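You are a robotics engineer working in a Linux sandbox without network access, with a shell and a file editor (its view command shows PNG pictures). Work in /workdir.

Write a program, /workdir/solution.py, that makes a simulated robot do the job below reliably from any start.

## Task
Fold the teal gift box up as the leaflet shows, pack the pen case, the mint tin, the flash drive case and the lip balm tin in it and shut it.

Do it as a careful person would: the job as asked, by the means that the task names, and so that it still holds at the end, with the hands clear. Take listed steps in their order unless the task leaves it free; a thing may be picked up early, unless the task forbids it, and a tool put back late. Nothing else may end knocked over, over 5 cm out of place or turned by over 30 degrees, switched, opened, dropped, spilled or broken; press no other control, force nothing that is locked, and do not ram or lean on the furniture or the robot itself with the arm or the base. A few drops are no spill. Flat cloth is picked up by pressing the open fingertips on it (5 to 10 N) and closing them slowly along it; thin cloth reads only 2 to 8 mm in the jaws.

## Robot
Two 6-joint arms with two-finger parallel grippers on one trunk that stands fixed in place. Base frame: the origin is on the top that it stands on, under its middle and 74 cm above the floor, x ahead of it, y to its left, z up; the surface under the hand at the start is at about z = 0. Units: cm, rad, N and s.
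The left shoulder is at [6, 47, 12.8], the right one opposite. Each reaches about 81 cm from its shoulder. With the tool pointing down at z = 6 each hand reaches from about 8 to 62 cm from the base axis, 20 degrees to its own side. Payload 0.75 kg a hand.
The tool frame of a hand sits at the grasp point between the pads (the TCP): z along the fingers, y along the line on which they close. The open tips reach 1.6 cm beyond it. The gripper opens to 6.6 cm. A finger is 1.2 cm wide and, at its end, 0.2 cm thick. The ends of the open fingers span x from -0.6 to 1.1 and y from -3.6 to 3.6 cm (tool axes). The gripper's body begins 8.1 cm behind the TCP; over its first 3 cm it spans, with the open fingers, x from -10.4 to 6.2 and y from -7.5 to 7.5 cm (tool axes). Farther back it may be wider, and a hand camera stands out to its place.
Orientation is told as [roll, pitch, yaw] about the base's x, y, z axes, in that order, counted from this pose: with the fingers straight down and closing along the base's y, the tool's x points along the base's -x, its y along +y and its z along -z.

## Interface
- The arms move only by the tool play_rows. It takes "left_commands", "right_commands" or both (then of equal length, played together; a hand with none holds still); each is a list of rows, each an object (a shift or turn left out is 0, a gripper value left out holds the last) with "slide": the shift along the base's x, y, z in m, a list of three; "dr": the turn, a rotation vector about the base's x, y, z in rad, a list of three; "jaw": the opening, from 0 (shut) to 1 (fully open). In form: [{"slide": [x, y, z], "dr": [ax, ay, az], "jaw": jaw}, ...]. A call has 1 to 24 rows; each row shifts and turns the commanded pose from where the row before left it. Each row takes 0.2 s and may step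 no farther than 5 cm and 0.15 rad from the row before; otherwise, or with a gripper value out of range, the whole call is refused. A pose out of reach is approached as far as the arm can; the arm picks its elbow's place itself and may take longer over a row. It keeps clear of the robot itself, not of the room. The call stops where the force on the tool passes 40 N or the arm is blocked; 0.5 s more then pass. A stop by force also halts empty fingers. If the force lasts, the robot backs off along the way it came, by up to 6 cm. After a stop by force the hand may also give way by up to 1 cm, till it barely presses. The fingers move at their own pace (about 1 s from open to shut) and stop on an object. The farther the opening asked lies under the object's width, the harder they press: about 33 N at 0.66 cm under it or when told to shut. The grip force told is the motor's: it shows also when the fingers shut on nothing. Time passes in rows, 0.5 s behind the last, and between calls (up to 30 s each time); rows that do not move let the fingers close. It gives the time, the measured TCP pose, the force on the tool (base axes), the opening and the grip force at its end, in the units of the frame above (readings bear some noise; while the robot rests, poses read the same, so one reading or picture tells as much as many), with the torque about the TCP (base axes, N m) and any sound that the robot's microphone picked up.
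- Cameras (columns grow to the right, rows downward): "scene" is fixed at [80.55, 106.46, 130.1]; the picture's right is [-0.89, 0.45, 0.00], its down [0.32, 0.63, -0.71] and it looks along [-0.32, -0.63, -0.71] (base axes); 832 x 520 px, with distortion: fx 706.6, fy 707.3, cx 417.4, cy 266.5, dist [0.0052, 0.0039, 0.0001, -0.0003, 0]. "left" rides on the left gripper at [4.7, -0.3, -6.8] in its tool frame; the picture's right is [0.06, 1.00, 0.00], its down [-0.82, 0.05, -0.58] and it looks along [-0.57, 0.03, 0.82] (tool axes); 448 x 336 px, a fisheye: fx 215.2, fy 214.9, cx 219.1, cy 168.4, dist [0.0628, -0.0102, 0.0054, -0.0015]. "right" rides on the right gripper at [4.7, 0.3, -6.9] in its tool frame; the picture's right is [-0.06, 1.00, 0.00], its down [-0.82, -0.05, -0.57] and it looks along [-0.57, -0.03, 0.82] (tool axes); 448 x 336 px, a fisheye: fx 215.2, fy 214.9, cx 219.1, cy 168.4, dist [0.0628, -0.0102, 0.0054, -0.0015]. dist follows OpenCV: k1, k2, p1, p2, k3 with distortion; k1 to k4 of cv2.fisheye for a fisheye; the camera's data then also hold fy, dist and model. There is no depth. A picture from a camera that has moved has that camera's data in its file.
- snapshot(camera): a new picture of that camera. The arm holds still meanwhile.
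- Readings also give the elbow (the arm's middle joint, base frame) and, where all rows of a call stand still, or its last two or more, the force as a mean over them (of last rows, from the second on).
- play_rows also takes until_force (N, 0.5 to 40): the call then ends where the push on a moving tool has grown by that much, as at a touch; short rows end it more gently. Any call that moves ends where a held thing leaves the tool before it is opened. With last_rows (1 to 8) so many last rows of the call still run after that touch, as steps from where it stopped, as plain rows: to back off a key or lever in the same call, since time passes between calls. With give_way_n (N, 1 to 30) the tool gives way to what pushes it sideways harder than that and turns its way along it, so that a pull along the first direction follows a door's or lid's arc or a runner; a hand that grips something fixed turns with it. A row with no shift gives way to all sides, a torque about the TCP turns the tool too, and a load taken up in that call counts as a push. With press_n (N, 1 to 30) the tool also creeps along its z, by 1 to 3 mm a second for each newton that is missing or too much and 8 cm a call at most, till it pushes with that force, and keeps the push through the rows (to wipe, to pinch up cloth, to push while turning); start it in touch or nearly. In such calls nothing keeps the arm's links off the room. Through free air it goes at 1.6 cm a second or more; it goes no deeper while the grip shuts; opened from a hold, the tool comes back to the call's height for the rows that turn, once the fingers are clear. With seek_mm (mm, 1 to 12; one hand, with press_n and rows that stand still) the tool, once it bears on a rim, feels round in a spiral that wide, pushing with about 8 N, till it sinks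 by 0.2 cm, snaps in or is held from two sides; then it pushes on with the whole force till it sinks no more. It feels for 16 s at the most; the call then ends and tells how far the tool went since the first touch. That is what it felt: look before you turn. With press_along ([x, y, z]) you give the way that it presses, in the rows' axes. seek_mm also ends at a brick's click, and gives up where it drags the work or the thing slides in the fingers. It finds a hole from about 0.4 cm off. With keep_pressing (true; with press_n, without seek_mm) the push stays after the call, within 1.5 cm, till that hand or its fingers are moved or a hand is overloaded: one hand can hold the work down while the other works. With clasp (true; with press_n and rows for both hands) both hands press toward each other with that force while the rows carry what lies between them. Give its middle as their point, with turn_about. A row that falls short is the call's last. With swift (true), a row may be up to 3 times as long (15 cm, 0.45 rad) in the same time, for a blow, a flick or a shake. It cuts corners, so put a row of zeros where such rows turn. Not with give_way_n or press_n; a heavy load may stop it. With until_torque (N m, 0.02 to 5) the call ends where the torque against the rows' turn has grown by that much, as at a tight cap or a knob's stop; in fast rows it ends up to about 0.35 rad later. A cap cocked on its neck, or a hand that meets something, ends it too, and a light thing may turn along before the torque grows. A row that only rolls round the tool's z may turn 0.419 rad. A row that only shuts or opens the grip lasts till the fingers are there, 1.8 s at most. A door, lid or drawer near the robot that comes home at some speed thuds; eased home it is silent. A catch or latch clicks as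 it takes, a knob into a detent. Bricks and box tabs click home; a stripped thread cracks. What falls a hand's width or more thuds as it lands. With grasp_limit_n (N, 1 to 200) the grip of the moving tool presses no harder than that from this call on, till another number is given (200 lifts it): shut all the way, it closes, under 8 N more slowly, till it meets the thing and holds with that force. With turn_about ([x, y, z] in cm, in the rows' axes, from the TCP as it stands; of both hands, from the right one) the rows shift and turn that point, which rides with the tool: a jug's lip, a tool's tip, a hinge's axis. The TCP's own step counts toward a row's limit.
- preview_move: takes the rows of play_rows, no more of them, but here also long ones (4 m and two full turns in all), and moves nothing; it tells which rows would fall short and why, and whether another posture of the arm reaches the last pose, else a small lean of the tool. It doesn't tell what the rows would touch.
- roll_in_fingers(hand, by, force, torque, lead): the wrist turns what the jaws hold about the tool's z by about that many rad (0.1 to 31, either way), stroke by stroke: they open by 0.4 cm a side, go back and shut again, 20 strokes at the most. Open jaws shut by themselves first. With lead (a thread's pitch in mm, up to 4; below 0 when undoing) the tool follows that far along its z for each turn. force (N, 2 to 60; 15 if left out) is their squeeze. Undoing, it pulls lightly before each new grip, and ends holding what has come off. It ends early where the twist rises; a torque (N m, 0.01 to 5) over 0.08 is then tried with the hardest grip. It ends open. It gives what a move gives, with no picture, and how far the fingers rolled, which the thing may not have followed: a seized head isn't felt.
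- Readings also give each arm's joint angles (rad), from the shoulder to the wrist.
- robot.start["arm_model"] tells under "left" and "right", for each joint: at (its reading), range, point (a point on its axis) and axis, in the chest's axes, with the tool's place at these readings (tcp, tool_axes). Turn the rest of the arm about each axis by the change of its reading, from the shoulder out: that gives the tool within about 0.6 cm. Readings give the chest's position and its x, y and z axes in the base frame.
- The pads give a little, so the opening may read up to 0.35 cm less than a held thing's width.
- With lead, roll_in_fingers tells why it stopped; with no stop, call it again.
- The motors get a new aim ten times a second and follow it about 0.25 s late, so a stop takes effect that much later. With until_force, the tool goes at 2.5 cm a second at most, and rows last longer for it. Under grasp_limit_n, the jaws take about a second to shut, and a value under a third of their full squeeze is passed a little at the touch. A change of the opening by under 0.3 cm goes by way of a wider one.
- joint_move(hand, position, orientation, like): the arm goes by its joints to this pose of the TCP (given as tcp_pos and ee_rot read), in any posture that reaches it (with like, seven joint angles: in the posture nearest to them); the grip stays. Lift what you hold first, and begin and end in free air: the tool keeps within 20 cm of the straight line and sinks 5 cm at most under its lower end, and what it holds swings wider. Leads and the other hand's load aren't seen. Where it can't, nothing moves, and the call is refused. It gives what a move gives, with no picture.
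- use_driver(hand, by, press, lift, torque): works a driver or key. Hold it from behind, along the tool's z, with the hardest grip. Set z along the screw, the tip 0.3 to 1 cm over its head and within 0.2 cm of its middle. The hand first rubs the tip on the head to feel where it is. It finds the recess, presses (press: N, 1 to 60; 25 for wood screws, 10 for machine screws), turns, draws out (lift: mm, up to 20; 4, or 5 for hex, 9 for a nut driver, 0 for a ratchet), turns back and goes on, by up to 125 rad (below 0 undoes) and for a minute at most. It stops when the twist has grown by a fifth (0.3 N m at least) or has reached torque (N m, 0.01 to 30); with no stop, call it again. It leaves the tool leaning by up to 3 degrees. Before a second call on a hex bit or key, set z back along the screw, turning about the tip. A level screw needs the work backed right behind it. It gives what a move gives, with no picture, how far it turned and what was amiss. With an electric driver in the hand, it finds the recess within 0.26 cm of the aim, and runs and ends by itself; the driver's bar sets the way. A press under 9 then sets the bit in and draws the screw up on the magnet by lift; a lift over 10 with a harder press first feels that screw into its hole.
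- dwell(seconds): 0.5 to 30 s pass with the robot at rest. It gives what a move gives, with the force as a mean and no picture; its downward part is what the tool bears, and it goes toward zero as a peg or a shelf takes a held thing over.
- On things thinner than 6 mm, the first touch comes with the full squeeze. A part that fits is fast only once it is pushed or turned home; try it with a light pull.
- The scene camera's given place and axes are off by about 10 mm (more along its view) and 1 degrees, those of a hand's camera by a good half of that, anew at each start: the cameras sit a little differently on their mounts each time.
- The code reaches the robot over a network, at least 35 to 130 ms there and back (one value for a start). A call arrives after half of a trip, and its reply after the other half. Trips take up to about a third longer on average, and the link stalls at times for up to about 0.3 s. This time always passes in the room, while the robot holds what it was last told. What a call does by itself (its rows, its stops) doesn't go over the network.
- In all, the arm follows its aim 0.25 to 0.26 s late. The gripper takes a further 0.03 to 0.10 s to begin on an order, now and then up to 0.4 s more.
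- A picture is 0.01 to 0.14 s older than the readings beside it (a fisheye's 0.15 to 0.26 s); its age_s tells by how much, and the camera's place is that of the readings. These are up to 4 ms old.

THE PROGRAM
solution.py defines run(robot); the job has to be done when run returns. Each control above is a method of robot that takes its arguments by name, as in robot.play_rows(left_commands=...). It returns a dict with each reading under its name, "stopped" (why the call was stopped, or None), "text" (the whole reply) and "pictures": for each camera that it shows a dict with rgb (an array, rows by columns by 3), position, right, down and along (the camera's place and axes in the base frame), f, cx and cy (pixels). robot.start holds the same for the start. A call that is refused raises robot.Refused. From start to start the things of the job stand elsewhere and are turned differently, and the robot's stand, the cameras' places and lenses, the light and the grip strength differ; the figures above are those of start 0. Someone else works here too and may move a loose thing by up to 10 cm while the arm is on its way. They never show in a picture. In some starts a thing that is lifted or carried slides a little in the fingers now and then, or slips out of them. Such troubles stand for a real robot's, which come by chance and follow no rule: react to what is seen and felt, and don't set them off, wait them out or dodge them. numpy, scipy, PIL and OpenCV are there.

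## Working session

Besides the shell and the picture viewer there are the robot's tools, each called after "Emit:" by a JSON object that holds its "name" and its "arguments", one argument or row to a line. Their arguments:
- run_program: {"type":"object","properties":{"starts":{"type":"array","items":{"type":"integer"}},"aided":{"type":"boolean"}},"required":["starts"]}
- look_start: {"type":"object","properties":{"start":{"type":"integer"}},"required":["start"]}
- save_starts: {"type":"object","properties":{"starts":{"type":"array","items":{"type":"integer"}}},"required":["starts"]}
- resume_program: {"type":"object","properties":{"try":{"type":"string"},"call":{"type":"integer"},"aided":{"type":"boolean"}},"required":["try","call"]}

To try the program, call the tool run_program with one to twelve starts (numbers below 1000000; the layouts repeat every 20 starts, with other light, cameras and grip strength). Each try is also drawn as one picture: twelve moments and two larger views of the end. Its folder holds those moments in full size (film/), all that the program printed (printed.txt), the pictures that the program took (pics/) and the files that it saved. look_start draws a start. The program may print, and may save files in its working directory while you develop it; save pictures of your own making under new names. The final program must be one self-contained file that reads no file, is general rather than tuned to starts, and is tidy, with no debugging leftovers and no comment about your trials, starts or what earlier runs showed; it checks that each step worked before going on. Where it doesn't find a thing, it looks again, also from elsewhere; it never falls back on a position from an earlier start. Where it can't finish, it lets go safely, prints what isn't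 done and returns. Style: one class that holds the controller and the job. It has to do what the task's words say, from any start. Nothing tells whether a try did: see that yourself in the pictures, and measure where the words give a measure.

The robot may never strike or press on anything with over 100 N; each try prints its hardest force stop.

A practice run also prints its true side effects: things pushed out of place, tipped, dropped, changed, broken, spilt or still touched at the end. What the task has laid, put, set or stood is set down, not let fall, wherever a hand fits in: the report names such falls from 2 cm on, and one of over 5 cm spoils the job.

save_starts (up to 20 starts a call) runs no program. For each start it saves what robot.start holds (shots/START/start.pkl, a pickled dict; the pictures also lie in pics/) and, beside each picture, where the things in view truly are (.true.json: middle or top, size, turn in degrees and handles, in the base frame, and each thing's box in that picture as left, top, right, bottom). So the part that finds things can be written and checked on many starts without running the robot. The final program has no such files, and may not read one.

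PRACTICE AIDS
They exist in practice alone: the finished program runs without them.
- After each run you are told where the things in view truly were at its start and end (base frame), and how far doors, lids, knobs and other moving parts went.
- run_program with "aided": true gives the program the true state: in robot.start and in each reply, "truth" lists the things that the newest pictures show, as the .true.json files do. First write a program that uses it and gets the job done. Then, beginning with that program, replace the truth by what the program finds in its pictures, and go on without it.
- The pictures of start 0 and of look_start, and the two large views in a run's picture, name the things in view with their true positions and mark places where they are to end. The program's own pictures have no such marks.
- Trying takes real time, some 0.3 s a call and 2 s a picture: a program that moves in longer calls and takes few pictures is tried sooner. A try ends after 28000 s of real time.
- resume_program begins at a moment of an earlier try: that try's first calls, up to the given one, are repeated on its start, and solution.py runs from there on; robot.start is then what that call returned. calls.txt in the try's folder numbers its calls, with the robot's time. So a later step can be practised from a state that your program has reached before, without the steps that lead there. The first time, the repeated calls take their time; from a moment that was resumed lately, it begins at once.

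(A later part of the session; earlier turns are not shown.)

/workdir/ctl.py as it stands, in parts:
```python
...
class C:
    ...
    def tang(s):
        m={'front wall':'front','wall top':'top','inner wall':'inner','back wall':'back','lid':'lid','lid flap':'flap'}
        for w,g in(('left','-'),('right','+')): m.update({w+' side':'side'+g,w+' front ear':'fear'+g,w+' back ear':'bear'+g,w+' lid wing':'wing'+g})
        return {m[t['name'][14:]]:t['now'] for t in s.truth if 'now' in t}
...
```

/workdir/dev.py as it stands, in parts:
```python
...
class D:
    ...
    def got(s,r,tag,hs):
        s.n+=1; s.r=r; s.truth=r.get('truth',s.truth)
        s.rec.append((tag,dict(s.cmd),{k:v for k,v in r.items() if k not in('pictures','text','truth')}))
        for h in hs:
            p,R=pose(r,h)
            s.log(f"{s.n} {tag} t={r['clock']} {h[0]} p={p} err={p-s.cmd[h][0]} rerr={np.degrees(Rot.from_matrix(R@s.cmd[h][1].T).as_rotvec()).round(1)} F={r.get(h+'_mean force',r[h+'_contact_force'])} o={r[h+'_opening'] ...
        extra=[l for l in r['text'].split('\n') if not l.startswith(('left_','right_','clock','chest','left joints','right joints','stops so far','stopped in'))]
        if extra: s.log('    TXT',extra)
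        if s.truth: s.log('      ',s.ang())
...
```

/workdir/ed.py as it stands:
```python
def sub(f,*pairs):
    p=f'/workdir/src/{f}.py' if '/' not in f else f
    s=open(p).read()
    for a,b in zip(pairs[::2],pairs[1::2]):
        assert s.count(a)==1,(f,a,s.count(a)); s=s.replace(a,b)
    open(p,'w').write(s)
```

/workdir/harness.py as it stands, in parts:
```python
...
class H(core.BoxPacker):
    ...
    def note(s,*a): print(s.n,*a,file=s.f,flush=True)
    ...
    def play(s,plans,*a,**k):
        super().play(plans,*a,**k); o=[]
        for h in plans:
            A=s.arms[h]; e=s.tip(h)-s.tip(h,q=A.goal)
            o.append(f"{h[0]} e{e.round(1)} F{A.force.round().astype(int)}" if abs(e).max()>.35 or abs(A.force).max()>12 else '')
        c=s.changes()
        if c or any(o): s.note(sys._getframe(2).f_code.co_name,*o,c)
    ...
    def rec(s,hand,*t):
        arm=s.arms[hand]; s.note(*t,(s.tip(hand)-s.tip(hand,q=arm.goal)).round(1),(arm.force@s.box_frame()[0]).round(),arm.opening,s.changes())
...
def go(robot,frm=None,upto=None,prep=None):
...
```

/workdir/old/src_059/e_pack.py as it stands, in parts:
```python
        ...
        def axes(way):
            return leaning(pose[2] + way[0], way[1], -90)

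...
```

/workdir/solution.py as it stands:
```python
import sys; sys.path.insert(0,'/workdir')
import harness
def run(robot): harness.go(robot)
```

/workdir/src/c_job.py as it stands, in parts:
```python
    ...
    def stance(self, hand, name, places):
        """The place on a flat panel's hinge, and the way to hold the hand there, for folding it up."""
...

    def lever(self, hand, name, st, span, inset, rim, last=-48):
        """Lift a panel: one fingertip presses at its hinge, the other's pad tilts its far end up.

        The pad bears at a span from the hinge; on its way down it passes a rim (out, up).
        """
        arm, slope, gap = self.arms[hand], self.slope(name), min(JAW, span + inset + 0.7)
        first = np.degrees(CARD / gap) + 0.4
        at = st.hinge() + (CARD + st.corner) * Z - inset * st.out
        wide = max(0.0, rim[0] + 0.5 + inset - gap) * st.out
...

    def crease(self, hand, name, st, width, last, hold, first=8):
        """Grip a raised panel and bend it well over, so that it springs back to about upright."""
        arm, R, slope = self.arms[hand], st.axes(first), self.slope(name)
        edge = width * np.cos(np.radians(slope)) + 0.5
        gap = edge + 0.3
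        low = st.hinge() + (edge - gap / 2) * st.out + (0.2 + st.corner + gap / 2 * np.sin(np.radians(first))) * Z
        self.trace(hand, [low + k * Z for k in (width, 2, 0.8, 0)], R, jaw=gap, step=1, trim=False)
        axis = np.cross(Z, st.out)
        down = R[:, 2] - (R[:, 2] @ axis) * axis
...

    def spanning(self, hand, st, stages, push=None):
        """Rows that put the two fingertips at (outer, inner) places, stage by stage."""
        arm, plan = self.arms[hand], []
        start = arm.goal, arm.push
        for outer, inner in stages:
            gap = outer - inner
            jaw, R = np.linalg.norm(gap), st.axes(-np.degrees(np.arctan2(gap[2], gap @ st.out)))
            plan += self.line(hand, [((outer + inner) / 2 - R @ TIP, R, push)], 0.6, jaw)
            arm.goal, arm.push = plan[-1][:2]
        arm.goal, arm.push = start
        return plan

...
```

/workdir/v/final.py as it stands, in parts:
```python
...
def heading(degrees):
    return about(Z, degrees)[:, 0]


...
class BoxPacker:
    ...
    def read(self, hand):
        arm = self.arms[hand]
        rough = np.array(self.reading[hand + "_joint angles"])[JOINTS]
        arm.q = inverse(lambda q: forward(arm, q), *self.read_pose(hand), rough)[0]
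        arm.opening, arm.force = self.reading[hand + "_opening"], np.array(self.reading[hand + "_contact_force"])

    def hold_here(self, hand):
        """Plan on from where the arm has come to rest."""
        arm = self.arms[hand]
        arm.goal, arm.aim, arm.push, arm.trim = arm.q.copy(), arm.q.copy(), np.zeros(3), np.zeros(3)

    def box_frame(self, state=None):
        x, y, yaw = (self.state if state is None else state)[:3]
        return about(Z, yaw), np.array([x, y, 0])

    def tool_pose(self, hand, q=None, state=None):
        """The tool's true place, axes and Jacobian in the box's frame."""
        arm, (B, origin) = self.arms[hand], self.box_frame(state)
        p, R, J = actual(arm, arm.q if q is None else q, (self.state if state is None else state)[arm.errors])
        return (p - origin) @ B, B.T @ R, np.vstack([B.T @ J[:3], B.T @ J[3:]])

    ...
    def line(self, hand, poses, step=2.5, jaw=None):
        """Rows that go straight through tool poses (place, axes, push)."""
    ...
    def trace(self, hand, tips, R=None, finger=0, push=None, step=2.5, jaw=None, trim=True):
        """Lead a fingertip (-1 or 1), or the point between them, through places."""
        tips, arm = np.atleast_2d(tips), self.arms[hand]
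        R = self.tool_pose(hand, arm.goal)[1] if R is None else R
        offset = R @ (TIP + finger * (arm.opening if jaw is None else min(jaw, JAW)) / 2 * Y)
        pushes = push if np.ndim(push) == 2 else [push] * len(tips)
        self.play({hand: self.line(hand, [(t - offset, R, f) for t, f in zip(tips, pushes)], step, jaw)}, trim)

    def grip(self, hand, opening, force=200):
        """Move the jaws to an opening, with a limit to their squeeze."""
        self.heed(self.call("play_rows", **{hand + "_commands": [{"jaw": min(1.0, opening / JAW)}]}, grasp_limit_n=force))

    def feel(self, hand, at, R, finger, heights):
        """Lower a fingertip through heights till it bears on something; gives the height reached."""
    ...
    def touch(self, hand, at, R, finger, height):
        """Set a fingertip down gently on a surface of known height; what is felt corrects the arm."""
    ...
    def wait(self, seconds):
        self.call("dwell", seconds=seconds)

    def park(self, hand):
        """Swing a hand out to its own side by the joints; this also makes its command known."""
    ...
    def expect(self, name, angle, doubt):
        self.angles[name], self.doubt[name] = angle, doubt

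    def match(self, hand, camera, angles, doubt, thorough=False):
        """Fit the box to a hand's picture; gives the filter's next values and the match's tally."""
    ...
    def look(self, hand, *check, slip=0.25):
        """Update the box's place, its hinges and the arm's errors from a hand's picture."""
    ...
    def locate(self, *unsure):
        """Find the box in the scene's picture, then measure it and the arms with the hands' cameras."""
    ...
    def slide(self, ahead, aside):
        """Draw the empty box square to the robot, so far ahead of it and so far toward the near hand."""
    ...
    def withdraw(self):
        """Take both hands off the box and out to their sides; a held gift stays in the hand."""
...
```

```bash
cd /workdir && mkdir -p old/src_069 && cp src/*.py old/src_069/ && python3 - <<'EOF'
from ed import sub
s=open('src/c_job.py').read()
a=s.index('    def lever('); b=s.index('    def crease(')
new='''    def lever(self, hand, name, st, span, inset, rim, last=50):
        """Lift a panel: one fingertip presses behind its hinge, the other's pad tilts its far end up.

        The pad bears at a span from the hinge; on its way down it passes a rim (out, up). The pressing
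        finger slides to the hinge meanwhile, and its friction keeps the pad on the panel's edge.
        """
        arm, slope, gap = self.arms[hand], self.slope(name), min(JAW, span + inset + 0.7)
        hinge, R = st.hinge() + (CARD + st.corner) * Z, st.axes(np.degrees((CARD + 0.06) / gap))
        at = hinge - inset * st.out
        wide = max(0.0, rim[0] + 0.5 + inset - gap) * st.out
        self.trace(hand, [at + wide + (rim[1] + k) * Z for k in (1.5, -1) if rim[1] + k > 1], R, -st.outer, jaw=gap)
        self.touch(hand, at[:2], R, -st.outer, at[2])

        def stage(angle):
            c, s, _ = heading(angle)
            return (hinge + span * (c * st.out + s * Z) - (CARD + 0.06) * Z,
                    hinge - np.interp(angle, (0, 35), (inset - 0.1, -0.2)) * st.out)

        self.play({hand: self.spanning(hand, st, [stage(0)], -14 * Z, 0.4)}, grasp_limit_n=16)
        self.rec(hand, 'G')
        for angles in ((0, 1, 2, 3.5, 5, 8), np.linspace(11, last, 11)):
            if arm.opening > span - 0.9:
                self.play({hand: self.spanning(hand, st, [*map(stage, angles)], -22 * Z, 0.55)})
                self.rec(hand, 'R')
        self.wait(8)
        self.expect(name, 0.55 * (slope + last), 12)
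        at, tilt = self.tip(hand, -st.outer), -np.degrees(np.arcsin(st.outer * self.tool_pose(hand)[1][2, 1]))
        pivot = TIP - st.outer * arm.opening / 2 * Y
        away = [(at + shift - st.axes(t) @ pivot, st.axes(t), None)
                for t, shift in ((tilt, 0.5 * Z + 0.3 * st.out), (tilt, 1.5 * Z + 0.5 * st.out), (tilt / 2, 4 * Z))]
        self.play({hand: self.line(hand, away, jaw=arm.opening + 1)}, grasp_limit_n=200)

'''
open('src/c_job.py','w').write(s[:a]+new+s[b:])
sub('c_job','''    def spanning(self, hand, st, stages, push=None):
        """Rows that put the two fingertips at (outer, inner) places, stage by stage."""''','''    def spanning(self, hand, st, stages, push=None, squeeze=0.0):
        """Rows that put the two fingertips at (outer, inner) places, stage by stage, with the jaws so much tighter."""''',
'R, push)], 0.6, jaw)','R, push)], 0.6, jaw - squeeze)')
EOF
cat > bench.py <<'EOF'
import harness
from harness import core
from core import *
def one(d,name,places,width,inset=1.0,tries=3):
    hand=d.near; st=d.stance(hand,name,places)
    for k in range(tries+1):
        d.fly(hand,st.hinge()+width/2*st.out+(2.5+width*np.sin(np.radians(d.slope(name))))*Z,st.axes(4),6,5 if k else 9)
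        d.expect(name,d.tang.get(name,0),2); d.look(hand,slip=2)
        if d.slope(name)>18 or k==tries: return
        rim=width*heading(d.slope(name))[:2]; d.note('LEVER',name)
        d.lever(hand,name,st,rim[0],inset,rim)
def exp(d):
    d.locate(); d.park(d.far)
    jobs=[('side-',[(u,-9.65) for u in (0,3,-3)],4.7),('side+',[(u,9.65) for u in (0,3,-3)],4.7),('inner',[(12.5,0),(12.5,-1.5)],4.45,0.2),
      ('wing-',[(u,-9.25) for u in (-19.7,-18)],3.65),('wing+',[(u,9.25) for u in (-19.7,-18)],3.65),('flap',[(-25.2,0),(-25.2,-2)],3.8)]
    for j in jobs:
        try:
            if j[0] in('wing-','wing+','flap'): d.slide(max(30,d.first_place[0]+4.5),16)
            one(d,*j)
        except Trouble as t: d.note('TROUBLE',t); d.withdraw()
    raise SystemExit
def run(robot):
    try: harness.go(robot,prep=exp)
    except SystemExit: pass
EOF
cat > LV <<'EOF'
#!/usr/bin/env python3
import re,glob,sys
for d in sorted(glob.glob('/workdir/runs/*'))[-int(sys.argv[1]):]:
    L=open(d+'/log.txt').read().split('\n'); print('##',d[14:])
    for i,l in enumerate(L):
        if 'TROUBLE' in l: print('  ',l[:150])
        if re.match(r'\d+ G ',l):
            t=[x for x in L[max(0,i-6):i] if re.match(r'\d+ touch (right|left)',x)]
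            blk=[]
            for x in L[i-1:i+14]:
                if ' look ' in x and blk[1:]: break
                blk.append(x)
            rows=[x for x in blk if re.match(r'\d+ [PGR] ',x)]
            op=[re.search(r'\] ([\d.]+)( |$)',x)[1] for x in rows]
            fz=[re.findall(r'\[([^\]]*)\]',x)[1].split()[-1] for x in rows]
            ang=re.findall(r'((?:s[+-]|w[+-]|inner|front|flap)=\d+)',' '.join(blk))
            box=re.findall(r'box\[([^\]]*)\]',' '.join(blk))
            print('  ',l.split()[0],t[-1].split()[3] if t else '','|',' '.join(op),'| Fz',''.join(fz),'|',' '.join(ang),'|',box[-1].replace(' 0.2,','')[:-3] if box else '')
EOF
chmod +x LV; printf "import sys; sys.path.insert(0,'/workdir')\nfrom bench import run\n" > solution.py; python3 -c "import solution"
```

```text
(no output)
```

Emit:
{"name": "run_program", "arguments": {
  "starts": [16,11,8,4],
  "aided": true
}}

```text
start 16: the program ran to its end; ended at 342 s after 196 calls; force stops 1, the hardest at 58 N; side effects: none; picture: runs/070_start16/film.png
truly, at the start (base frame, cm): teal gift box middle [25.0, -17.0, 0.2], turned 90.0 degrees; pen case middle [22.0, 34.1, 1.4], turned -19.0 degrees; teal gift box inside top [24.8, -17.0, 0.3], turned 90.0 degrees; mint tin middle [15.5, 28.3, 1.3], turned -19.0 degrees; flash drive case middle [23.7, 25.6, 1.4], turned -19.0 degrees; lip balm tin middle [17.2, 19.7, 1.4], turned -19.0 degrees; teal gift box right side middle [25.0, -5.0, 0.2], turned to 0.0 degrees (shut 90.0, open 0.0); teal gift box right front ear middle [34.7, -5.0, 0.2], turned to -0.0 degrees (shut 90.0, open 0.0); teal gift box right back ear middle [15.5, -5.0, 0.2], turned to 0.0 degrees (shut 90.0, open 0.0); teal gift box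 front wall middle [34.5, -17.0, 0.2], turned to -0.0 degrees (shut 90.0, open 0.0); teal gift box wall top middle [37.2, -17.0, 0.2], turned to -0.0 degrees (shut 90.0, open 0.0); teal gift box inner wall middle [39.8, -17.0, 0.2], turned to 0.0 degrees (shut 90.0, open 0.0); teal gift box back wall middle [15.4, -17.0, 0.2], turned to -0.0 degrees (shut 90.0, open 0.0); teal gift box right lid wing middle [6.2, -6.0, 0.2], turned to 0.0 degrees (shut 90.0, open 0.0); gift tray middle [19.5, 26.5, 0.6], turned -19.0 degrees; teal gift box lid middle [6.4, -17.0, 0.2], turned to 0.0 degrees (shut 90.0, open 0.0)
truly, at the end (base frame, cm): teal gift box middle [29.0, -16.5, 0.2], turned 92.0 degrees; pen case middle [22.0, 34.1, 1.4], turned -19.0 degrees; teal gift box inside top [28.8, -16.6, 0.3], turned 92.0 degrees; mint tin middle [15.5, 28.3, 1.3], turned -19.0 degrees; flash drive case middle [23.7, 25.6, 1.4], turned -19.0 degrees; lip balm tin middle [17.2, 19.7, 1.4], turned -19.0 degrees; teal gift box lid flap middle [2.1, -17.7, 1.0], turned to 26.2 degrees (shut 90.0, open 0.0); teal gift box lid middle [10.5, -17.3, 0.2], turned to -0.0 degrees (shut 90.0, open 0.0); teal gift box right lid wing middle [9.7, -6.6, 1.0], turned to 27.8 degrees (shut 90.0, open 0.0); teal gift box left lid wing middle [10.7, -28.3, 0.2], turned to 0.2 degrees (shut 90.0, open 0.0); teal gift box back wall middle [19.5, -17.0, 0.2], turned to -0.0 degrees (shut 90.0, open 0.0); gift box leaflet middle [-19.2, -15.3, 13.3], turned 93.0 degrees; teal gift box right back ear middle [19.0, -5.0, 0.2], turned to 0.0 degrees (shut 90.0, open 0.0); teal gift box left back ear middle [20.0, -28.7, 1.2], turned to 0.0 degrees (shut 90.0, open 0.0); teal gift box right side middle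 [28.5, -4.5, 0.2], turned to 0.4 degrees (shut 90.0, open 0.0); teal gift box left side middle [29.5, -28.3, 1.2], turned to 26.6 degrees (shut 90.0, open 0.0)
truly, parts that move: teal gift box right side turns from 90 (shut) to 0 (open) degrees: 0 at the start, 0 to 7 on the way, 0.4 at the end; teal gift box right front ear turns from 90 (shut) to 0 (open) degrees: -0 at the start, -0 to 0.2 on the way, 0.2 at the end; teal gift box right back ear turns from 90 (shut) to 0 (open) degrees: 0 at the start, 0 to 0.1 on the way, 0 at the end; teal gift box front wall turns from 90 (shut) to 0 (open) degrees: -0 at the start, -0.3 to 0.7 on the way, 0.1 at the end; teal gift box wall top turns from 90 (shut) to 0 (open) degrees: -0 at the start, -0.5 to 2 on the way, -0.4 at the end; teal gift box inner wall turns from 90 (shut) to 0 (open) degrees: 0 at the start, 0 to 50.2 on the way, 25.8 at the end; teal gift box back wall turns from 90 (shut) to 0 (open) degrees: -0 at the start, -0.2 to 0.1 on the way, -0 at the end; teal gift box right lid wing turns from 90 (shut) to 0 (open) degrees: 0 at the start, 0 to 52.8 on the way, 27.8 at the end

start 11: the program ran to its end; ended at 219 s after 135 calls; force stops 1, the hardest at 40 N; side effects: none; picture: runs/070_start11/film.png
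truly, at the start (base frame, cm): teal gift box middle [30.0, -17.0, 0.2], turned 90.0 degrees; pen case middle [24.5, 14.1, 1.4], turned 96.0 degrees; teal gift box inside top [29.8, -17.0, 0.3], turned 90.0 degrees; mint tin middle [32.4, 10.5, 1.3], turned 96.0 degrees; flash drive case middle [31.5, 19.1, 1.4], turned 96.0 degrees; lip balm tin middle [39.6, 15.6, 1.4], turned 96.0 degrees; gift tray middle [32.5, 14.9, 0.6], turned 96.0 degrees; teal gift box front wall middle [39.5, -17.0, 0.2], turned to -0.0 degrees (shut 90.0, open 0.0); teal gift box wall top middle [42.2, -17.0, 0.2], turned to -0.0 degrees (shut 90.0, open 0.0); teal gift box right side middle [30.0, -5.0, 0.2], turned to 0.0 degrees (shut 90.0, open 0.0); teal gift box back wall middle [20.4, -17.0, 0.2], turned to -0.0 degrees (shut 90.0, open 0.0); teal gift box right front ear middle [39.7, -5.0, 0.2], turned to -0.0 degrees (shut 90.0, open 0.0); teal gift box inner wall middle [44.8, -17.0, 0.2], turned to 0.0 degrees (shut 90.0, open 0.0); teal gift box left side middle [30.0, -29.0, 0.2], turned to 0.0 degrees (shut 90.0, open 0.0); teal gift box right back ear middle [20.5, -5.0, 0.2], turned to 0.0 degrees (shut 90.0, open 0.0); teal gift box left front ear middle [39.7, -29.0, 0.2], turned to -0.0 degrees (shut 90.0, open 0.0)
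truly, at the end (base frame, cm): teal gift box middle [29.3, -17.7, 0.2], turned 91.0 degrees; pen case middle [24.5, 14.1, 1.4], turned 96.0 degrees; teal gift box inside top [29.2, -17.7, 0.3], turned 91.0 degrees; mint tin middle [32.4, 10.5, 1.3], turned 96.0 degrees; flash drive case middle [31.5, 19.1, 1.4], turned 96.0 degrees; lip balm tin middle [39.6, 15.6, 1.4], turned 96.0 degrees; teal gift box left side middle [29.5, -29.6, 1.0], turned to 20.2 degrees (shut 90.0, open 0.0); teal gift box left front ear middle [39.2, -29.5, 1.0], turned to -0.0 degrees (shut 90.0, open 0.0); teal gift box left back ear middle [20.0, -29.7, 1.0], turned to 0.1 degrees (shut 90.0, open 0.0); teal gift box left lid wing middle [10.7, -29.0, 0.2], turned to 0.0 degrees (shut 90.0, open 0.0); teal gift box front wall middle [38.9, -17.6, 0.2], turned to -0.3 degrees (shut 90.0, open 0.0); teal gift box back wall middle [19.8, -17.9, 0.2], turned to 0.0 degrees (shut 90.0, open 0.0); teal gift box wall top middle [41.5, -17.6, 0.2], turned to -0.6 degrees (shut 90.0, open 0.0); teal gift box inner wall middle [44.0, -17.5, 1.1], turned to 26.1 degrees (shut 90.0, open 0.0); gift tray middle [32.5, 14.9, 0.6], turned 96.0 degrees; teal gift box lid middle [10.8, -18.0, 0.2], turned to 0.1 degrees (shut 90.0, open 0.0)
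truly, parts that move: teal gift box front wall turns from 90 (shut) to 0 (open) degrees: -0 at the start, -0.3 to 0.3 on the way, -0.3 at the end; teal gift box wall top turns from 90 (shut) to 0 (open) degrees: -0 at the start, -0.6 to 1.3 on the way, -0.6 at the end; teal gift box right side turns from 90 (shut) to 0 (open) degrees: 0 at the start, 0 to 6.8 on the way, 2.1 at the end; teal gift box back wall turns from 90 (shut) to 0 (open) degrees: -0 at the start, -0 to 0.2 on the way, 0 at the end; teal gift box right front ear turns from 90 (shut) to 0 (open) degrees: -0 at the start, -0 to 0.2 on the way, 0.2 at the end; teal gift box inner wall turns from 90 (shut) to 0 (open) degrees: 0 at the start, 0 to 50.4 on the way, 26.1 at the end; teal gift box left side turns from 90 (shut) to 0 (open) degrees: 0 at the start, 0 to 20.3 on the way, 20.2 at the end; teal gift box right back ear turns from 90 (shut) to 0 (open) degrees: 0 at the start, 0 to 0.2 on the way, 0.2 at the end

start 8: the program ran to its end; ended at 424 s after 237 calls; force stops 2, the hardest at 48 N; side effects: none; picture: runs/070_start8/film.png
truly, at the start (base frame, cm): teal gift box middle [20.0, -12.0, 0.2], turned 90.0 degrees; pen case middle [22.8, 31.9, 1.4], turned 10.0 degrees; teal gift box inside top [19.8, -12.0, 0.3], turned 90.0 degrees; mint tin middle [19.9, 23.8, 1.3], turned 10.0 degrees; flash drive case middle [28.4, 25.3, 1.4], turned 10.0 degrees; lip balm tin middle [25.5, 16.9, 1.4], turned 10.0 degrees; teal gift box left front ear middle [29.7, -24.0, 0.2], turned to -0.0 degrees (shut 90.0, open 0.0); gift tray middle [24.3, 24.0, 0.6], turned 10.0 degrees; teal gift box left side middle [20.0, -24.0, 0.2], turned to 0.0 degrees (shut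 90.0, open 0.0); teal gift box inner wall middle [34.8, -12.0, 0.2], turned to 0.0 degrees (shut 90.0, open 0.0); teal gift box wall top middle [32.2, -12.0, 0.2], turned to -0.0 degrees (shut 90.0, open 0.0); teal gift box front wall middle [29.5, -12.0, 0.2], turned to -0.0 degrees (shut 90.0, open 0.0); teal gift box left back ear middle [10.5, -24.0, 0.2], turned to 0.0 degrees (shut 90.0, open 0.0); teal gift box right front ear middle [29.7, 0.0, 0.2], turned to -0.0 degrees (shut 90.0, open 0.0)
truly, at the end (base frame, cm): teal gift box middle [29.5, -16.6, 0.2], turned 90.0 degrees; pen case middle [22.8, 31.9, 1.4], turned 10.0 degrees; teal gift box inside top [29.4, -16.6, 0.3], turned 90.0 degrees; mint tin middle [19.9, 23.8, 1.3], turned 10.0 degrees; flash drive case middle [28.4, 25.3, 1.4], turned 10.0 degrees; lip balm tin middle [25.5, 16.9, 1.4], turned 10.0 degrees; teal gift box left side middle [29.5, -28.3, 1.4], turned to 32.1 degrees (shut 90.0, open 0.0); teal gift box left front ear middle [39.2, -28.3, 1.4], turned to -0.0 degrees (shut 90.0, open 0.0); teal gift box left back ear middle [20.0, -28.2, 1.4], turned to 0.0 degrees (shut 90.0, open 0.0); gift tray middle [24.3, 24.0, 0.6], turned 10.0 degrees; teal gift box left lid wing middle [10.7, -27.5, 0.2], turned to 0.4 degrees (shut 90.0, open 0.0); teal gift box front wall middle [39.1, -16.7, 0.2], turned to 0.0 degrees (shut 90.0, open 0.0); teal gift box back wall middle [20.0, -16.6, 0.2], turned to -0.0 degrees (shut 90.0, open 0.0); teal gift box wall top middle [41.7, -16.7, 0.2], turned to -0.4 degrees (shut 90.0, open 0.0); teal gift box inner wall middle [44.2, -16.7, 1.1], turned to 25.3 degrees (shut 90.0, open 0.0); teal gift box lid middle [11.0, -16.5, 0.2], turned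 to 0.0 degrees (shut 90.0, open 0.0)
truly, parts that move: teal gift box left front ear turns from 90 (shut) to 0 (open) degrees: -0 at the start, -0 to -0 on the way, -0 at the end; teal gift box left side turns from 90 (shut) to 0 (open) degrees: 0 at the start, 0 to 60.4 on the way, 32.1 at the end; teal gift box inner wall turns from 90 (shut) to 0 (open) degrees: 0 at the start, 0 to 49.7 on the way, 25.3 at the end; teal gift box wall top turns from 90 (shut) to 0 (open) degrees: -0 at the start, -0.6 to 4.7 on the way, -0.4 at the end; teal gift box front wall turns from 90 (shut) to 0 (open) degrees: -0 at the start, -0.3 to 0.5 on the way, 0 at the end; teal gift box left back ear turns from 90 (shut) to 0 (open) degrees: 0 at the start, 0 to 0.1 on the way, 0 at the end; teal gift box right front ear turns from 90 (shut) to 0 (open) degrees: -0 at the start, -0 to 0.1 on the way, 0.1 at the end; teal gift box left lid wing turns from 90 (shut) to 0 (open) degrees: 0 at the start, 0 to 0.4 on the way, 0.4 at the end

start 4: the program ran to its end; ended at 515 s after 286 calls; force stops 0; side effects: none; picture: runs/070_start4/film.png
truly, at the start (base frame, cm): teal gift box middle [20.0, -17.0, 0.2], turned 90.0 degrees; pen case middle [25.7, 21.4, 1.4], turned -115.0 degrees; teal gift box inside top [19.8, -17.0, 0.3], turned 90.0 degrees; mint tin middle [20.7, 28.5, 1.3], turned -115.0 degrees; flash drive case middle [17.1, 20.7, 1.4], turned -115.0 degrees; lip balm tin middle [11.9, 27.8, 1.4], turned -115.0 degrees; teal gift box right front ear middle [29.7, -5.0, 0.2], turned to -0.0 degrees (shut 90.0, open 0.0); teal gift box inner wall middle [34.8, -17.0, 0.2], turned to 0.0 degrees (shut 90.0, open 0.0); teal gift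 box wall top middle [32.2, -17.0, 0.2], turned to -0.0 degrees (shut 90.0, open 0.0); teal gift box front wall middle [29.5, -17.0, 0.2], turned to -0.0 degrees (shut 90.0, open 0.0); teal gift box right side middle [20.0, -5.0, 0.2], turned to 0.0 degrees (shut 90.0, open 0.0); teal gift box left front ear middle [29.7, -29.0, 0.2], turned to -0.0 degrees (shut 90.0, open 0.0); teal gift box right back ear middle [10.5, -5.0, 0.2], turned to 0.0 degrees (shut 90.0, open 0.0); teal gift box back wall middle [10.4, -17.0, 0.2], turned to -0.0 degrees (shut 90.0, open 0.0); gift tray middle [18.4, 24.8, 0.6], turned -115.0 degrees; teal gift box left side middle [20.0, -29.0, 0.2], turned to 0.0 degrees (shut 90.0, open 0.0)
truly, at the end (base frame, cm): teal gift box middle [30.2, -17.1, 0.2], turned 93.0 degrees; pen case middle [25.7, 21.4, 1.4], turned -115.0 degrees; teal gift box inside top [30.0, -17.1, 0.3], turned 93.0 degrees; mint tin middle [20.7, 28.5, 1.3], turned -115.0 degrees; flash drive case middle [17.1, 20.7, 1.4], turned -115.0 degrees; lip balm tin middle [11.9, 27.8, 1.4], turned -115.0 degrees; teal gift box lid flap middle [3.1, -18.7, 0.2], turned to 1.2 degrees (shut 90.0, open 0.0); teal gift box lid middle [11.7, -18.2, 0.2], turned to 0.0 degrees (shut 90.0, open 0.0); teal gift box right lid wing middle [10.8, -7.3, 0.2], turned to 0.2 degrees (shut 90.0, open 0.0); teal gift box left lid wing middle [12.0, -29.0, 1.0], turned to 27.2 degrees (shut 90.0, open 0.0); teal gift box back wall middle [20.7, -17.7, 0.2], turned to -0.0 degrees (shut 90.0, open 0.0); teal gift box right back ear middle [20.0, -5.7, 0.6], turned to 0.1 degrees (shut 90.0, open 0.0); teal gift box left back ear middle [21.4, -29.4, 1.2], turned to 0.0 degrees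 (shut 90.0, open 0.0); gift box leaflet middle [-26.8, -9.3, 13.3], turned 91.0 degrees; teal gift box right side middle [29.5, -5.2, 0.6], turned to 10.3 degrees (shut 90.0, open 0.0); teal gift box left side middle [30.9, -28.9, 1.2], turned to 27.3 degrees (shut 90.0, open 0.0)
truly, parts that move: teal gift box right front ear turns from 90 (shut) to 0 (open) degrees: -0 at the start, -0 to 0.3 on the way, 0.2 at the end; teal gift box inner wall turns from 90 (shut) to 0 (open) degrees: 0 at the start, -0.1 to 0.8 on the way, 0.7 at the end; teal gift box wall top turns from 90 (shut) to 0 (open) degrees: -0 at the start, -0.6 to -0 on the way, -0.5 at the end; teal gift box front wall turns from 90 (shut) to 0 (open) degrees: -0 at the start, -0.1 to 0.7 on the way, 0 at the end; teal gift box right side turns from 90 (shut) to 0 (open) degrees: 0 at the start, 0 to 10.3 on the way, 10.3 at the end; teal gift box left front ear turns from 90 (shut) to 0 (open) degrees: -0 at the start, -0 to 0.1 on the way, 0.1 at the end; teal gift box right back ear turns from 90 (shut) to 0 (open) degrees: 0 at the start, 0 to 0.2 on the way, 0.1 at the end; teal gift box back wall turns from 90 (shut) to 0 (open) degrees: -0 at the start, -0.2 to 0.1 on the way, -0 at the end
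```

```bash
cd /workdir && ./LV 4
```

```text
## 070_start11
   26 0.2 | 5.52 5.24 | Fz 22.16. | s-=8 s-=20 | 30.0, -16.3, 90.0
   28 TROUBLE a move ended early (stopped in row 11 (right hand): the force on the tool passed its limit at 40 N (the readings are from after the stop); 
   44 0.28 | 5.38 5.06 3.59 | Fz 12.12.25. | s+=6 s+=0 | 30.0, -16.8, 91.0
   58 0.1 | 5.23 5.18 3.57 | Fz 16.11.24. | s+=6 s+=1 | 29.7, -17.0, 91.0
   71 0.05 | 5.39 5.01 3.87 | Fz 14.12.25. | s+=7 s+=1 s+=2 | 29.6, -17.6, 91.0
   88 0.03 | 4.38 4.15 4.12 | Fz 15.12.26. | inner=6 inner=50 inner=26 | 29.4, -17.8, 91.0
   101 TROUBLE the right hand's camera does not show the box as expected
   114 TROUBLE the right hand's camera does not show the box as expected
   127 TROUBLE the right hand's camera does not show the box as expected
## 070_start16
   26 0.24 | 5.5 5.29 4.3 | Fz 27.19.29. | s-=8 s-=51 s-=27 | 25.1, -17.1, 90.0
   42 0.27 | 5.28 4.99 3.65 | Fz 16.11.24. | s+=5 s+=0 | 25.0, -16.9, 90.0
   55 0.07 | 5.38 5.08 3.6 | Fz 16.11.23. | s+=7 s+=0 | 25.0, -17.1, 91.0
   68 0.02 | 5.35 5.2 3.63 | Fz 16.12.25. | s+=7 s+=0 | 24.7, -17.4, 90.0
   84 0.15 | 4.33 3.83 3.31 | Fz 12.12.23. |  | 24.2, -17.5, 90.0
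   97 0.04 | 4.3 4.12 4.1 | Fz 15.10.28. | inner=6 inner=49 inner=50 inner=26 | 24.0, -17.5, 88.0
   131 TROUBLE a move ended early (stopped in row 1 (right hand): the force on the tool passed its limit at 58 N (the readings are from after the stop); 
   153 0.13 | 4.29 4.01 2.56 | Fz 12.11.24. | w+=4 w+=2 w+=3 | 28.6, -16.9, 90.0
   166 0.1 | 4.28 3.94 3.55 | Fz 12.10.31. | w+=8 w+=52 w+=28 | 28.9, -16.6, 92.0
   189 -0.04 | 4.38 4.23 3.58 | Fz 22.14.35. | flap=7 flap=50 flap=26 | 29.0, -16.6, 92.0
## 070_start4
   26 0.21 | 5.54 5.28 3.55 | Fz 20.16.22. | s-=7 s-=1 | 19.9, -17.1, 90.0
   38 0.11 | 5.6 4.99 3.56 | Fz 27.15.20. | s-=8 s-=1 | 20.0, -17.1, 89.0
   51 0.01 | 5.5 5.12 4.38 | Fz 22.17.27. | s-=10 s-=52 s-=28 | 19.9, -17.0, 89.0
   66 0.33 | 5.52 5.07 3.5 | Fz 14.12.24. | s+=6 s+=0 | 19.9, -17.2, 90.0
   78 0.12 | 5.46 4.7 3.52 | Fz 16.14.25. |  | 19.9, -16.9, 90.0
   90 0.18 | 5.4 5.06 3.55 | Fz 16.12.18. | s+=6 s+=9 | 20.1, -17.1, 91.0
   109 0.06 | 4.36 3.82 3.5 | Fz 10.10.18. |  | 19.9, -17.0, 91.0
   123 0.07 | 4.37 3.9 3.21 | Fz 10.10.19. |  | 19.7, -17.1, 91.0
   136 0.04 | 4.28 3.9 3.55 | Fz 9.10.19. |  | 19.5, -17.0, 90.0
   171 -0.03 | 4.35 4.17 3.57 | Fz 20.14.29. | w-=7 w-=52 w-=27 | 28.3, -15.8, 91.0
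   204 0.17 | 4.41 4.04 2.38 | Fz 11.11.18. | w+=5 w+=0 | 29.4, -16.3, 91.0
   217 0.0 | 4.29 4.06 2.45 | Fz 11.12.17. | w+=5 w+=0 | 29.7, -16.6, 92.0
   230 0.1 | 4.41 4.02 2.38 | Fz 11.10.17. | w+=5 w+=0 | 29.9, -17.0, 93.0
   253 0.07 | 4.46 3.82 2.62 | Fz 9.10.22. |  | 30.1, -17.0, 93.0
   266 0.05 | 4.41 3.86 2.6 | Fz 9.10.25. | flap=1 | 
   279 -0.02 | 4.56 3.86 2.6 | Fz 22.11.25. |  | 30.3, -17.1, 93.0
## 070_start8
   25 0.35 | 5.5 5.35 3.49 | Fz 25.18.21. | s-=7 s-=9 | 20.0, -12.1, 90.0
   38 0.13 | 5.41 5.1 4.22 | Fz 19.15.26. | s-=16 s-=60 s-=33 | 20.0, -12.0, 89.0
   53 0.45 | 5.44 4.68 3.55 | Fz 14.12.24. |  | 20.0, -11.9, 90.0
   66 0.13 | 5.42 5.07 4.31 | Fz 13.11.30. | s+=6 s+=50 s+=26 | 19.9, -12.7, 90.0
   82 0.14 | 4.31 3.81 3.57 | Fz 17.12.22. |  | 19.6, -12.8, 89.0
   95 0.05 | 4.32 3.88 3.58 | Fz 15.13.21. |  | 19.2, -13.0, 89.0
   108 0.03 | 4.33 4.25 4.18 | Fz 14.12.26. | inner=6 inner=46 inner=50 inner=25 | 19.2, -13.0, 88.0
   153 TROUBLE a move ended early (stopped in row 1 (right hand): the force on the tool passed its limit at 48 N (the readings are from after the stop); 
   176 0.2 | 4.32 4.01 2.44 | Fz 17.12.21. | w+=5 w+=0 | 28.7, -16.4, 88.0
   189 0.01 | 4.35 4.06 3.57 | Fz 12.12.27. | w+=7 w+=49 w+=26 | 28.8, -16.8, 89.0
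   212 0.01 | 4.6 4.2 2.57 | Fz 18.12.25. | flap=7 flap=0 | 29.0, -16.7, 89.0
   225 -0.0 | 4.47 3.83 2.59 | Fz 21.14.27. |  | 29.5, -16.6, 90.0
   229 TROUBLE a move ended early (stopped in row 2 (right hand): the force on the tool passed its limit at 43 N (the readings are from after the stop); 
```

```bash
cd /workdir && awk '$1>=124 && $1<=132' runs/070_start16/log.txt | cut -c1-150; cat > bench2.py <<'EOF'
import harness
from harness import core
from core import *
def trial(d,name,st,span,inset,P,S,lat,steps=(1,2.5,4,6,8,11,14,18)):
    hand=d.near; arm=d.arms[hand]
    d.fly(hand,st.hinge()+span/2*st.out+2.5*Z,st.axes(4),6,6); d.expect(name,d.tang.get(name,0),2); d.look(hand,slip=2)
    gap=min(JAW,span+inset+.7); hinge=st.hinge()+(CARD+st.corner)*Z; at=hinge-inset*st.out
    def log(t): 
        o=d.tip(hand,st.outer)-hinge; i=d.tip(hand,-st.outer)-hinge
        d.note('X',t,'op',arm.opening,'ff',d.reading[hand+'_finger_force'],'F %.0f %.0f'%(arm.force@d.box_frame()[0]@st.out,arm.force[2]),'in %.2f %.2f out %.2f %.2f'%(i@st.out,i[2],o@st.out,o[2]),'ang',d.tang.get(name),'box',d.tbox[:2])
    if lat is None:
      for tilt,f,h in((9,st.outer,st.corner),(-4,-st.outer,CARD+st.corner),(9,st.outer,st.corner),(-4,-st.outer,CARD+st.corner)):
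        p=at+(gap*st.out if f==st.outer else 0); R=st.axes(tilt)
        d.trace(hand,[(*p[:2],h+1.5),(*p[:2],h+.8)],R,f,jaw=gap,trim=False,step=.6); z=d.feel(hand,p[:2],R,f,h+np.arange(.6,-1,-.13))
        d.hold_here(hand); d.play({hand:[(arm.goal,-20*Z,None)]}); d.note('X two',tilt,round(z-h,2),round(d.tip(hand,f)[2]-h,2),arm.force[2]); d.trace(hand,d.tip(hand)+1.5*Z)
      return
    R=st.axes(np.degrees((CARD+.06)/gap)); d.trace(hand,at+1.5*Z,R,-st.outer,jaw=gap); d.touch(hand,at[:2],R,-st.outer,at[2]); log('touch P%s S%s lat%s'%(P,S,lat))
    def stage(a):
        c,s,_=heading(a); return hinge+span*(c*st.out+s*Z)-(CARD+.06)*Z,hinge-(inset-.1)*st.out
    d.play({hand:d.spanning(hand,st,[stage(0)],-12*Z,.3)},grasp_limit_n=200); log('close')
    d.play({hand:[(arm.goal,-P*Z-lat*st.out,None)]}); log('press'); d.grip(hand,0,S); log('squeeze')
    for a in steps:
        d.play({hand:[(q,f,0) for q,f,_ in d.spanning(hand,st,[stage(a)],-P*Z-lat*st.out)]}); log(a)
        if arm.opening<span-.7 or a>5 and d.tang[name]<1: break
    d.play({hand:d.line(hand,[(d.tool_pose(hand)[0]+3*Z,d.tool_pose(hand)[1],None)],jaw=6)},grasp_limit_n=200)
def exp(d):
    d.locate(); d.park(d.far)
    for name,v in(('side-',-9.65),('side+',9.65)):
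        st=d.stance(d.near,name,[(0,v)]); trial(d,name,st,4.7,1,0,0,None)
        for P,S,lat in((22,7.5,0),(22,13,0),(31,10,6)):
            try: trial(d,name,st,4.7,1.0,P,S,lat,(1.5,3,5,8,11,14))
            except Trouble as t: d.note('X TROUBLE',t); d.withdraw()
    raise SystemExit
def run(robot):
    try: harness.go(robot,prep=exp)
    except SystemExit: pass
EOF
printf "import sys; sys.path.insert(0,'/workdir')\nfrom bench2 import run\n" > solution.py; python3 -c "import solution"
```

```text
125 look r  77/115 d [ 0.23  0.03 -0.04]  
125 LEVER wing-
130 feel r e[ 0.1 -0.   0.1] F[ 2 -2 20] 
130 touch right 0.03 [ 1.5 -2.  19.5]
131   TXT ['stopped in row 1 (right hand): the force on the tool passed its limit at 58 N (the readings are from after the stop); the commanded pose i
131 TROUBLE a move ended early (stopped in row 1 (right hand): the force on the tool passed its limit at 58 N (the readings are from after the stop); 
```

Emit:
{"name": "run_program", "arguments": {
  "starts": [4],
  "aided": true
}}

```text
start 4: the program ran to its end; ended at 229 s after 198 calls; force stops 1, the hardest at 40 N; side effects: none; picture: runs/071_start4/film.png
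truly, at the start (base frame, cm): teal gift box middle [20.0, -17.0, 0.2], turned 90.0 degrees; pen case middle [25.7, 21.4, 1.4], turned -115.0 degrees; teal gift box inside top [19.8, -17.0, 0.3], turned 90.0 degrees; mint tin middle [20.7, 28.5, 1.3], turned -115.0 degrees; flash drive case middle [17.1, 20.7, 1.4], turned -115.0 degrees; lip balm tin middle [11.9, 27.8, 1.4], turned -115.0 degrees; teal gift box right front ear middle [29.7, -5.0, 0.2], turned to -0.0 degrees (shut 90.0, open 0.0); teal gift box inner wall middle [34.8, -17.0, 0.2], turned to 0.0 degrees (shut 90.0, open 0.0); teal gift box wall top middle [32.2, -17.0, 0.2], turned to -0.0 degrees (shut 90.0, open 0.0); teal gift box front wall middle [29.5, -17.0, 0.2], turned to -0.0 degrees (shut 90.0, open 0.0); teal gift box right side middle [20.0, -5.0, 0.2], turned to 0.0 degrees (shut 90.0, open 0.0); teal gift box left front ear middle [29.7, -29.0, 0.2], turned to -0.0 degrees (shut 90.0, open 0.0); teal gift box right back ear middle [10.5, -5.0, 0.2], turned to 0.0 degrees (shut 90.0, open 0.0); teal gift box back wall middle [10.4, -17.0, 0.2], turned to -0.0 degrees (shut 90.0, open 0.0); gift tray middle [18.4, 24.8, 0.6], turned -115.0 degrees; teal gift box left side middle [20.0, -29.0, 0.2], turned to 0.0 degrees (shut 90.0, open 0.0)
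truly, at the end (base frame, cm): teal gift box middle [19.2, -23.0, 0.2], turned 87.0 degrees; pen case middle [25.7, 21.4, 1.4], turned -115.0 degrees; teal gift box inside top [19.0, -23.0, 0.3], turned 87.0 degrees; mint tin middle [20.7, 28.5, 1.3], turned -115.0 degrees; flash drive case middle [17.1, 20.7, 1.4], turned -115.0 degrees; teal gift box right side middle [19.7, -11.0, 0.2], turned to 0.3 degrees (shut 90.0, open 0.0); teal gift box right front ear middle [29.5, -11.4, 0.2], turned to 0.3 degrees (shut 90.0, open 0.0); teal gift box right back ear middle [10.3, -10.6, 0.2], turned to 0.1 degrees (shut 90.0, open 0.0); teal gift box front wall middle [28.7, -23.4, 0.2], turned to 0.0 degrees (shut 90.0, open 0.0); teal gift box back wall middle [9.7, -22.5, 0.2], turned to 0.0 degrees (shut 90.0, open 0.0); teal gift box wall top middle [31.4, -23.5, 0.2], turned to 0.0 degrees (shut 90.0, open 0.0); teal gift box inner wall middle [34.0, -23.6, 0.2], turned to -0.0 degrees (shut 90.0, open 0.0); teal gift box right lid wing middle [0.9, -11.2, 0.2], turned to 0.1 degrees (shut 90.0, open 0.0); teal gift box lid middle [0.7, -22.1, 0.2], turned to -0.0 degrees (shut 90.0, open 0.0); teal gift box left side middle [18.7, -35.0, 0.2], turned to 0.1 degrees (shut 90.0, open 0.0); teal gift box left front ear middle [28.4, -35.4, 0.2], turned to 0.2 degrees (shut 90.0, open 0.0)
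truly, parts that move: teal gift box right front ear turns from 90 (shut) to 0 (open) degrees: -0 at the start, -0 to 0.3 on the way, 0.3 at the end; teal gift box inner wall turns from 90 (shut) to 0 (open) degrees: 0 at the start, 0 to 0 on the way, -0 at the end; teal gift box wall top turns from 90 (shut) to 0 (open) degrees: -0 at the start, -0 to -0 on the way, 0 at the end; teal gift box front wall turns from 90 (shut) to 0 (open) degrees: -0 at the start, -0 to 0.1 on the way, 0 at the end; teal gift box right side turns from 90 (shut) to 0 (open) degrees: 0 at the start, 0 to 10.4 on the way, 0.3 at the end; teal gift box left front ear turns from 90 (shut) to 0 (open) degrees: -0 at the start, -0 to 0.4 on the way, 0.2 at the end; teal gift box right back ear turns from 90 (shut) to 0 (open) degrees: 0 at the start, 0 to 0.1 on the way, 0.1 at the end; teal gift box back wall turns from 90 (shut) to 0 (open) degrees: -0 at the start, -0 to 0.1 on the way, 0 at the end
```

```bash
cd /workdir && d=$(ls -d runs/* | tail -1); grep -E "^[0-9]+ (X|touch (r|l)[ie])" $d/log.txt | cut -d' ' -f3- | cut -c1-130
```

```text
two 9 0.21 0.2 19.4
two -4 0.21 0.2 24.7
two 9 0.23 0.18 32.7
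two -4 0.2 0.19 20.3
right 0.35 [-0.9  1.7 12.9]
touch P22 S7.5 lat0 op 6.39 ff 0.0 F -2 13 in -0.99 0.02 out 5.39 -0.38 ang 0.1 box (19.8, -17.2)
close op 5.25 ff 0.2 F 4 10 in -0.27 -0.07 out 4.97 -0.37 ang 0.1 box (19.8, -17.4)
press op 5.3 ff 0.6 F 0 14 in -0.29 -0.08 out 5.00 -0.37 ang 0.1 box (19.7, -17.4)
squeeze op 5.16 ff 6.3 F -1 20 in -0.26 -0.08 out 4.89 -0.36 ang 0.1 box (19.7, -17.5)
1.5 op 5.16 ff 5.7 F 8 16 in -0.26 -0.09 out 4.90 -0.25 ang 1.8 box (19.7, -17.5)
3 op 5.16 ff 6.5 F 6 15 in -0.26 -0.09 out 4.90 -0.16 ang 2.9 box (19.7, -17.5)
5 op 5.15 ff 5.9 F 8 14 in -0.26 -0.07 out 4.89 0.01 ang 4.8 box (19.7, -17.5)
8 op 5.09 ff 5.9 F 9 16 in -0.24 -0.07 out 4.84 0.25 ang 7.8 box (19.7, -17.5)
11 op 5.1 ff 6.0 F 11 18 in -0.27 -0.06 out 4.80 0.48 ang 10.7 box (19.7, -17.4)
14 op 5.09 ff 6.4 F 13 19 in -0.30 -0.05 out 4.73 0.72 ang 13.4 box (19.7, -17.4)
right 0.07 [-2.   0.4 21.3]
touch P22 S13 lat0 op 6.4 ff 0.2 F -0 21 in -1.05 0.01 out 5.34 -0.34 ang 0.5 box (19.7, -17.1)
close op 5.55 ff 5.4 F 2 16 in -0.57 -0.04 out 4.97 -0.34 ang 0.4 box (19.8, -17.5)
press op 5.54 ff 4.9 F 0 20 in -0.56 -0.04 out 4.97 -0.34 ang 0.4 box (19.8, -17.5)
squeeze op 5.51 ff 10.9 F 3 25 in -0.54 -0.05 out 4.96 -0.34 ang 0.4 box (19.7, -17.5)
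1.5 op 5.49 ff 11.1 F 9 16 in -0.53 -0.05 out 4.96 -0.22 ang 2.0 box (19.8, -17.5)
3 op 5.5 ff 10.8 F 8 13 in -0.54 -0.04 out 4.96 -0.13 ang 3.2 box (19.7, -17.5)
5 op 5.5 ff 10.6 F 8 12 in -0.54 -0.03 out 4.96 0.07 ang 5.4 box (19.7, -17.5)
8 op 5.46 ff 11.4 F 8 13 in -0.54 -0.04 out 4.91 0.28 ang 8.3 box (19.7, -17.5)
11 op 5.47 ff 12.3 F 8 12 in -0.58 -0.02 out 4.86 0.52 ang 11.1 box (19.7, -17.5)
14 op 5.46 ff 11.0 F 9 13 in -0.53 -0.02 out 4.87 0.77 ang 14.2 box (19.7, -17.5)
right 0.12 [-2.1 -0.4 14.4]
touch P31 S10 lat6 op 6.51 ff 0.8 F 1 14 in -1.00 0.01 out 5.50 -0.38 ang 0.1 box (19.7, -17.3)
close op 5.5 ff 2.2 F 8 13 in -0.41 -0.10 out 5.09 -0.40 ang 0.1 box (19.7, -17.4)
press op 5.47 ff 2.2 F 14 31 in -0.42 -0.11 out 5.04 -0.42 ang 0.1 box (19.7, -17.4)
TROUBLE a move ended early (stopped in row 1 (right hand): the force on the tool passed its limit at 40 N (the readings are from a
two 9 0.33 0.31 25.0
two -4 0.2 0.18 27.2
two 9 0.31 0.3 25.3
two -4 0.23 0.21 21.9
right 0.36 [-0.1  0.6  4.4]
touch P22 S7.5 lat0 op 6.4 ff 0.1 F 1 4 in -1.00 0.03 out 5.39 -0.29 ang 0.1 box (19.6, -17.7)
close op 5.45 ff 3.2 F 8 13 in -0.53 -0.02 out 4.92 -0.31 ang 0.1 box (19.6, -17.7)
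press op 5.39 ff 2.7 F 6 23 in -0.49 -0.04 out 4.89 -0.32 ang 0.1 box (19.6, -17.7)
squeeze op 5.1 ff 6.2 F 11 21 in -0.21 -0.09 out 4.89 -0.33 ang 0.1 box (19.6, -17.6)
1.5 op 4.92 ff 5.0 F 12 10 in -0.65 -0.08 out 4.26 -0.30 ang 0.1 box (19.6, -18.1)
3 op 4.9 ff 5.8 F 10 11 in -0.72 -0.08 out 4.18 -0.22 ang 1.1 box (19.5, -18.2)
5 op 4.91 ff 5.9 F 8 10 in -0.72 -0.09 out 4.19 -0.06 ang 3.1 box (19.5, -18.2)
8 op 4.89 ff 5.5 F 12 10 in -0.75 -0.07 out 4.13 0.14 ang 5.4 box (19.5, -18.2)
11 op 4.89 ff 5.5 F 12 10 in -0.86 -0.10 out 4.01 0.33 ang 8.2 box (19.5, -18.3)
14 op 4.89 ff 6.3 F 10 10 in -0.91 -0.11 out 3.94 0.50 ang 10.4 box (19.5, -18.4)
right 0.11 [-0.3 -1.3  9.8]
touch P22 S13 lat0 op 6.3 ff 0.0 F -1 10 in -0.93 0.01 out 5.36 -0.33 ang 0.1 box (19.4, -19.1)
close op 5.5 ff 3.6 F 5 9 in -0.59 -0.01 out 4.90 -0.33 ang 0.1 box (19.4, -19.1)
press op 5.38 ff 2.0 F 10 19 in -0.54 -0.04 out 4.83 -0.33 ang 0.1 box (19.4, -19.1)
squeeze op 4.13 ff 10.5 F 8 18 in 0.11 -0.13 out 4.23 -0.35 ang -0.0 box (19.5, -19.5)
1.5 op 3.99 ff 11.8 F 9 9 in -0.19 -0.12 out 3.80 -0.29 ang 0.6 box (19.4, -19.9)
right 0.09 [-0.5 -0.5  7.3]
touch P31 S10 lat6 op 6.36 ff 0.1 F -1 7 in -1.07 0.01 out 5.28 -0.36 ang 0.1 box (19.4, -20.6)
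close op 5.37 ff 2.3 F 3 10 in -0.46 -0.06 out 4.91 -0.35 ang 0.1 box (19.4, -20.6)
press op 5.58 ff 5.4 F 15 27 in -0.68 -0.01 out 4.89 -0.34 ang 0.1 box (19.4, -20.6)
squeeze op 5.41 ff 8.8 F 18 21 in -0.49 -0.05 out 4.91 -0.35 ang 0.1 box (19.4, -20.6)
1.5 op 4.67 ff 8.7 F 13 17 in -0.72 -0.12 out 3.94 -0.37 ang 0.1 box (19.4, -21.3)
3 op 4.49 ff 10.0 F 14 17 in -0.94 -0.15 out 3.54 -0.36 ang 0.2 box (19.3, -21.7)
5 op 4.49 ff 10.2 F 14 17 in -1.01 -0.17 out 3.48 -0.24 ang 1.7 box (19.4, -21.7)
8 op 4.49 ff 10.4 F 14 17 in -1.11 -0.17 out 3.38 -0.07 ang 3.9 box (19.4, -21.8)
11 op 4.49 ff 10.0 F 13 18 in -1.24 -0.15 out 3.24 0.15 ang 6.4 box (19.4, -22.0)
14 op 4.48 ff 9.7 F 14 17 in -1.25 -0.15 out 3.20 0.34 ang 8.8 box (19.4, -22.0)
```

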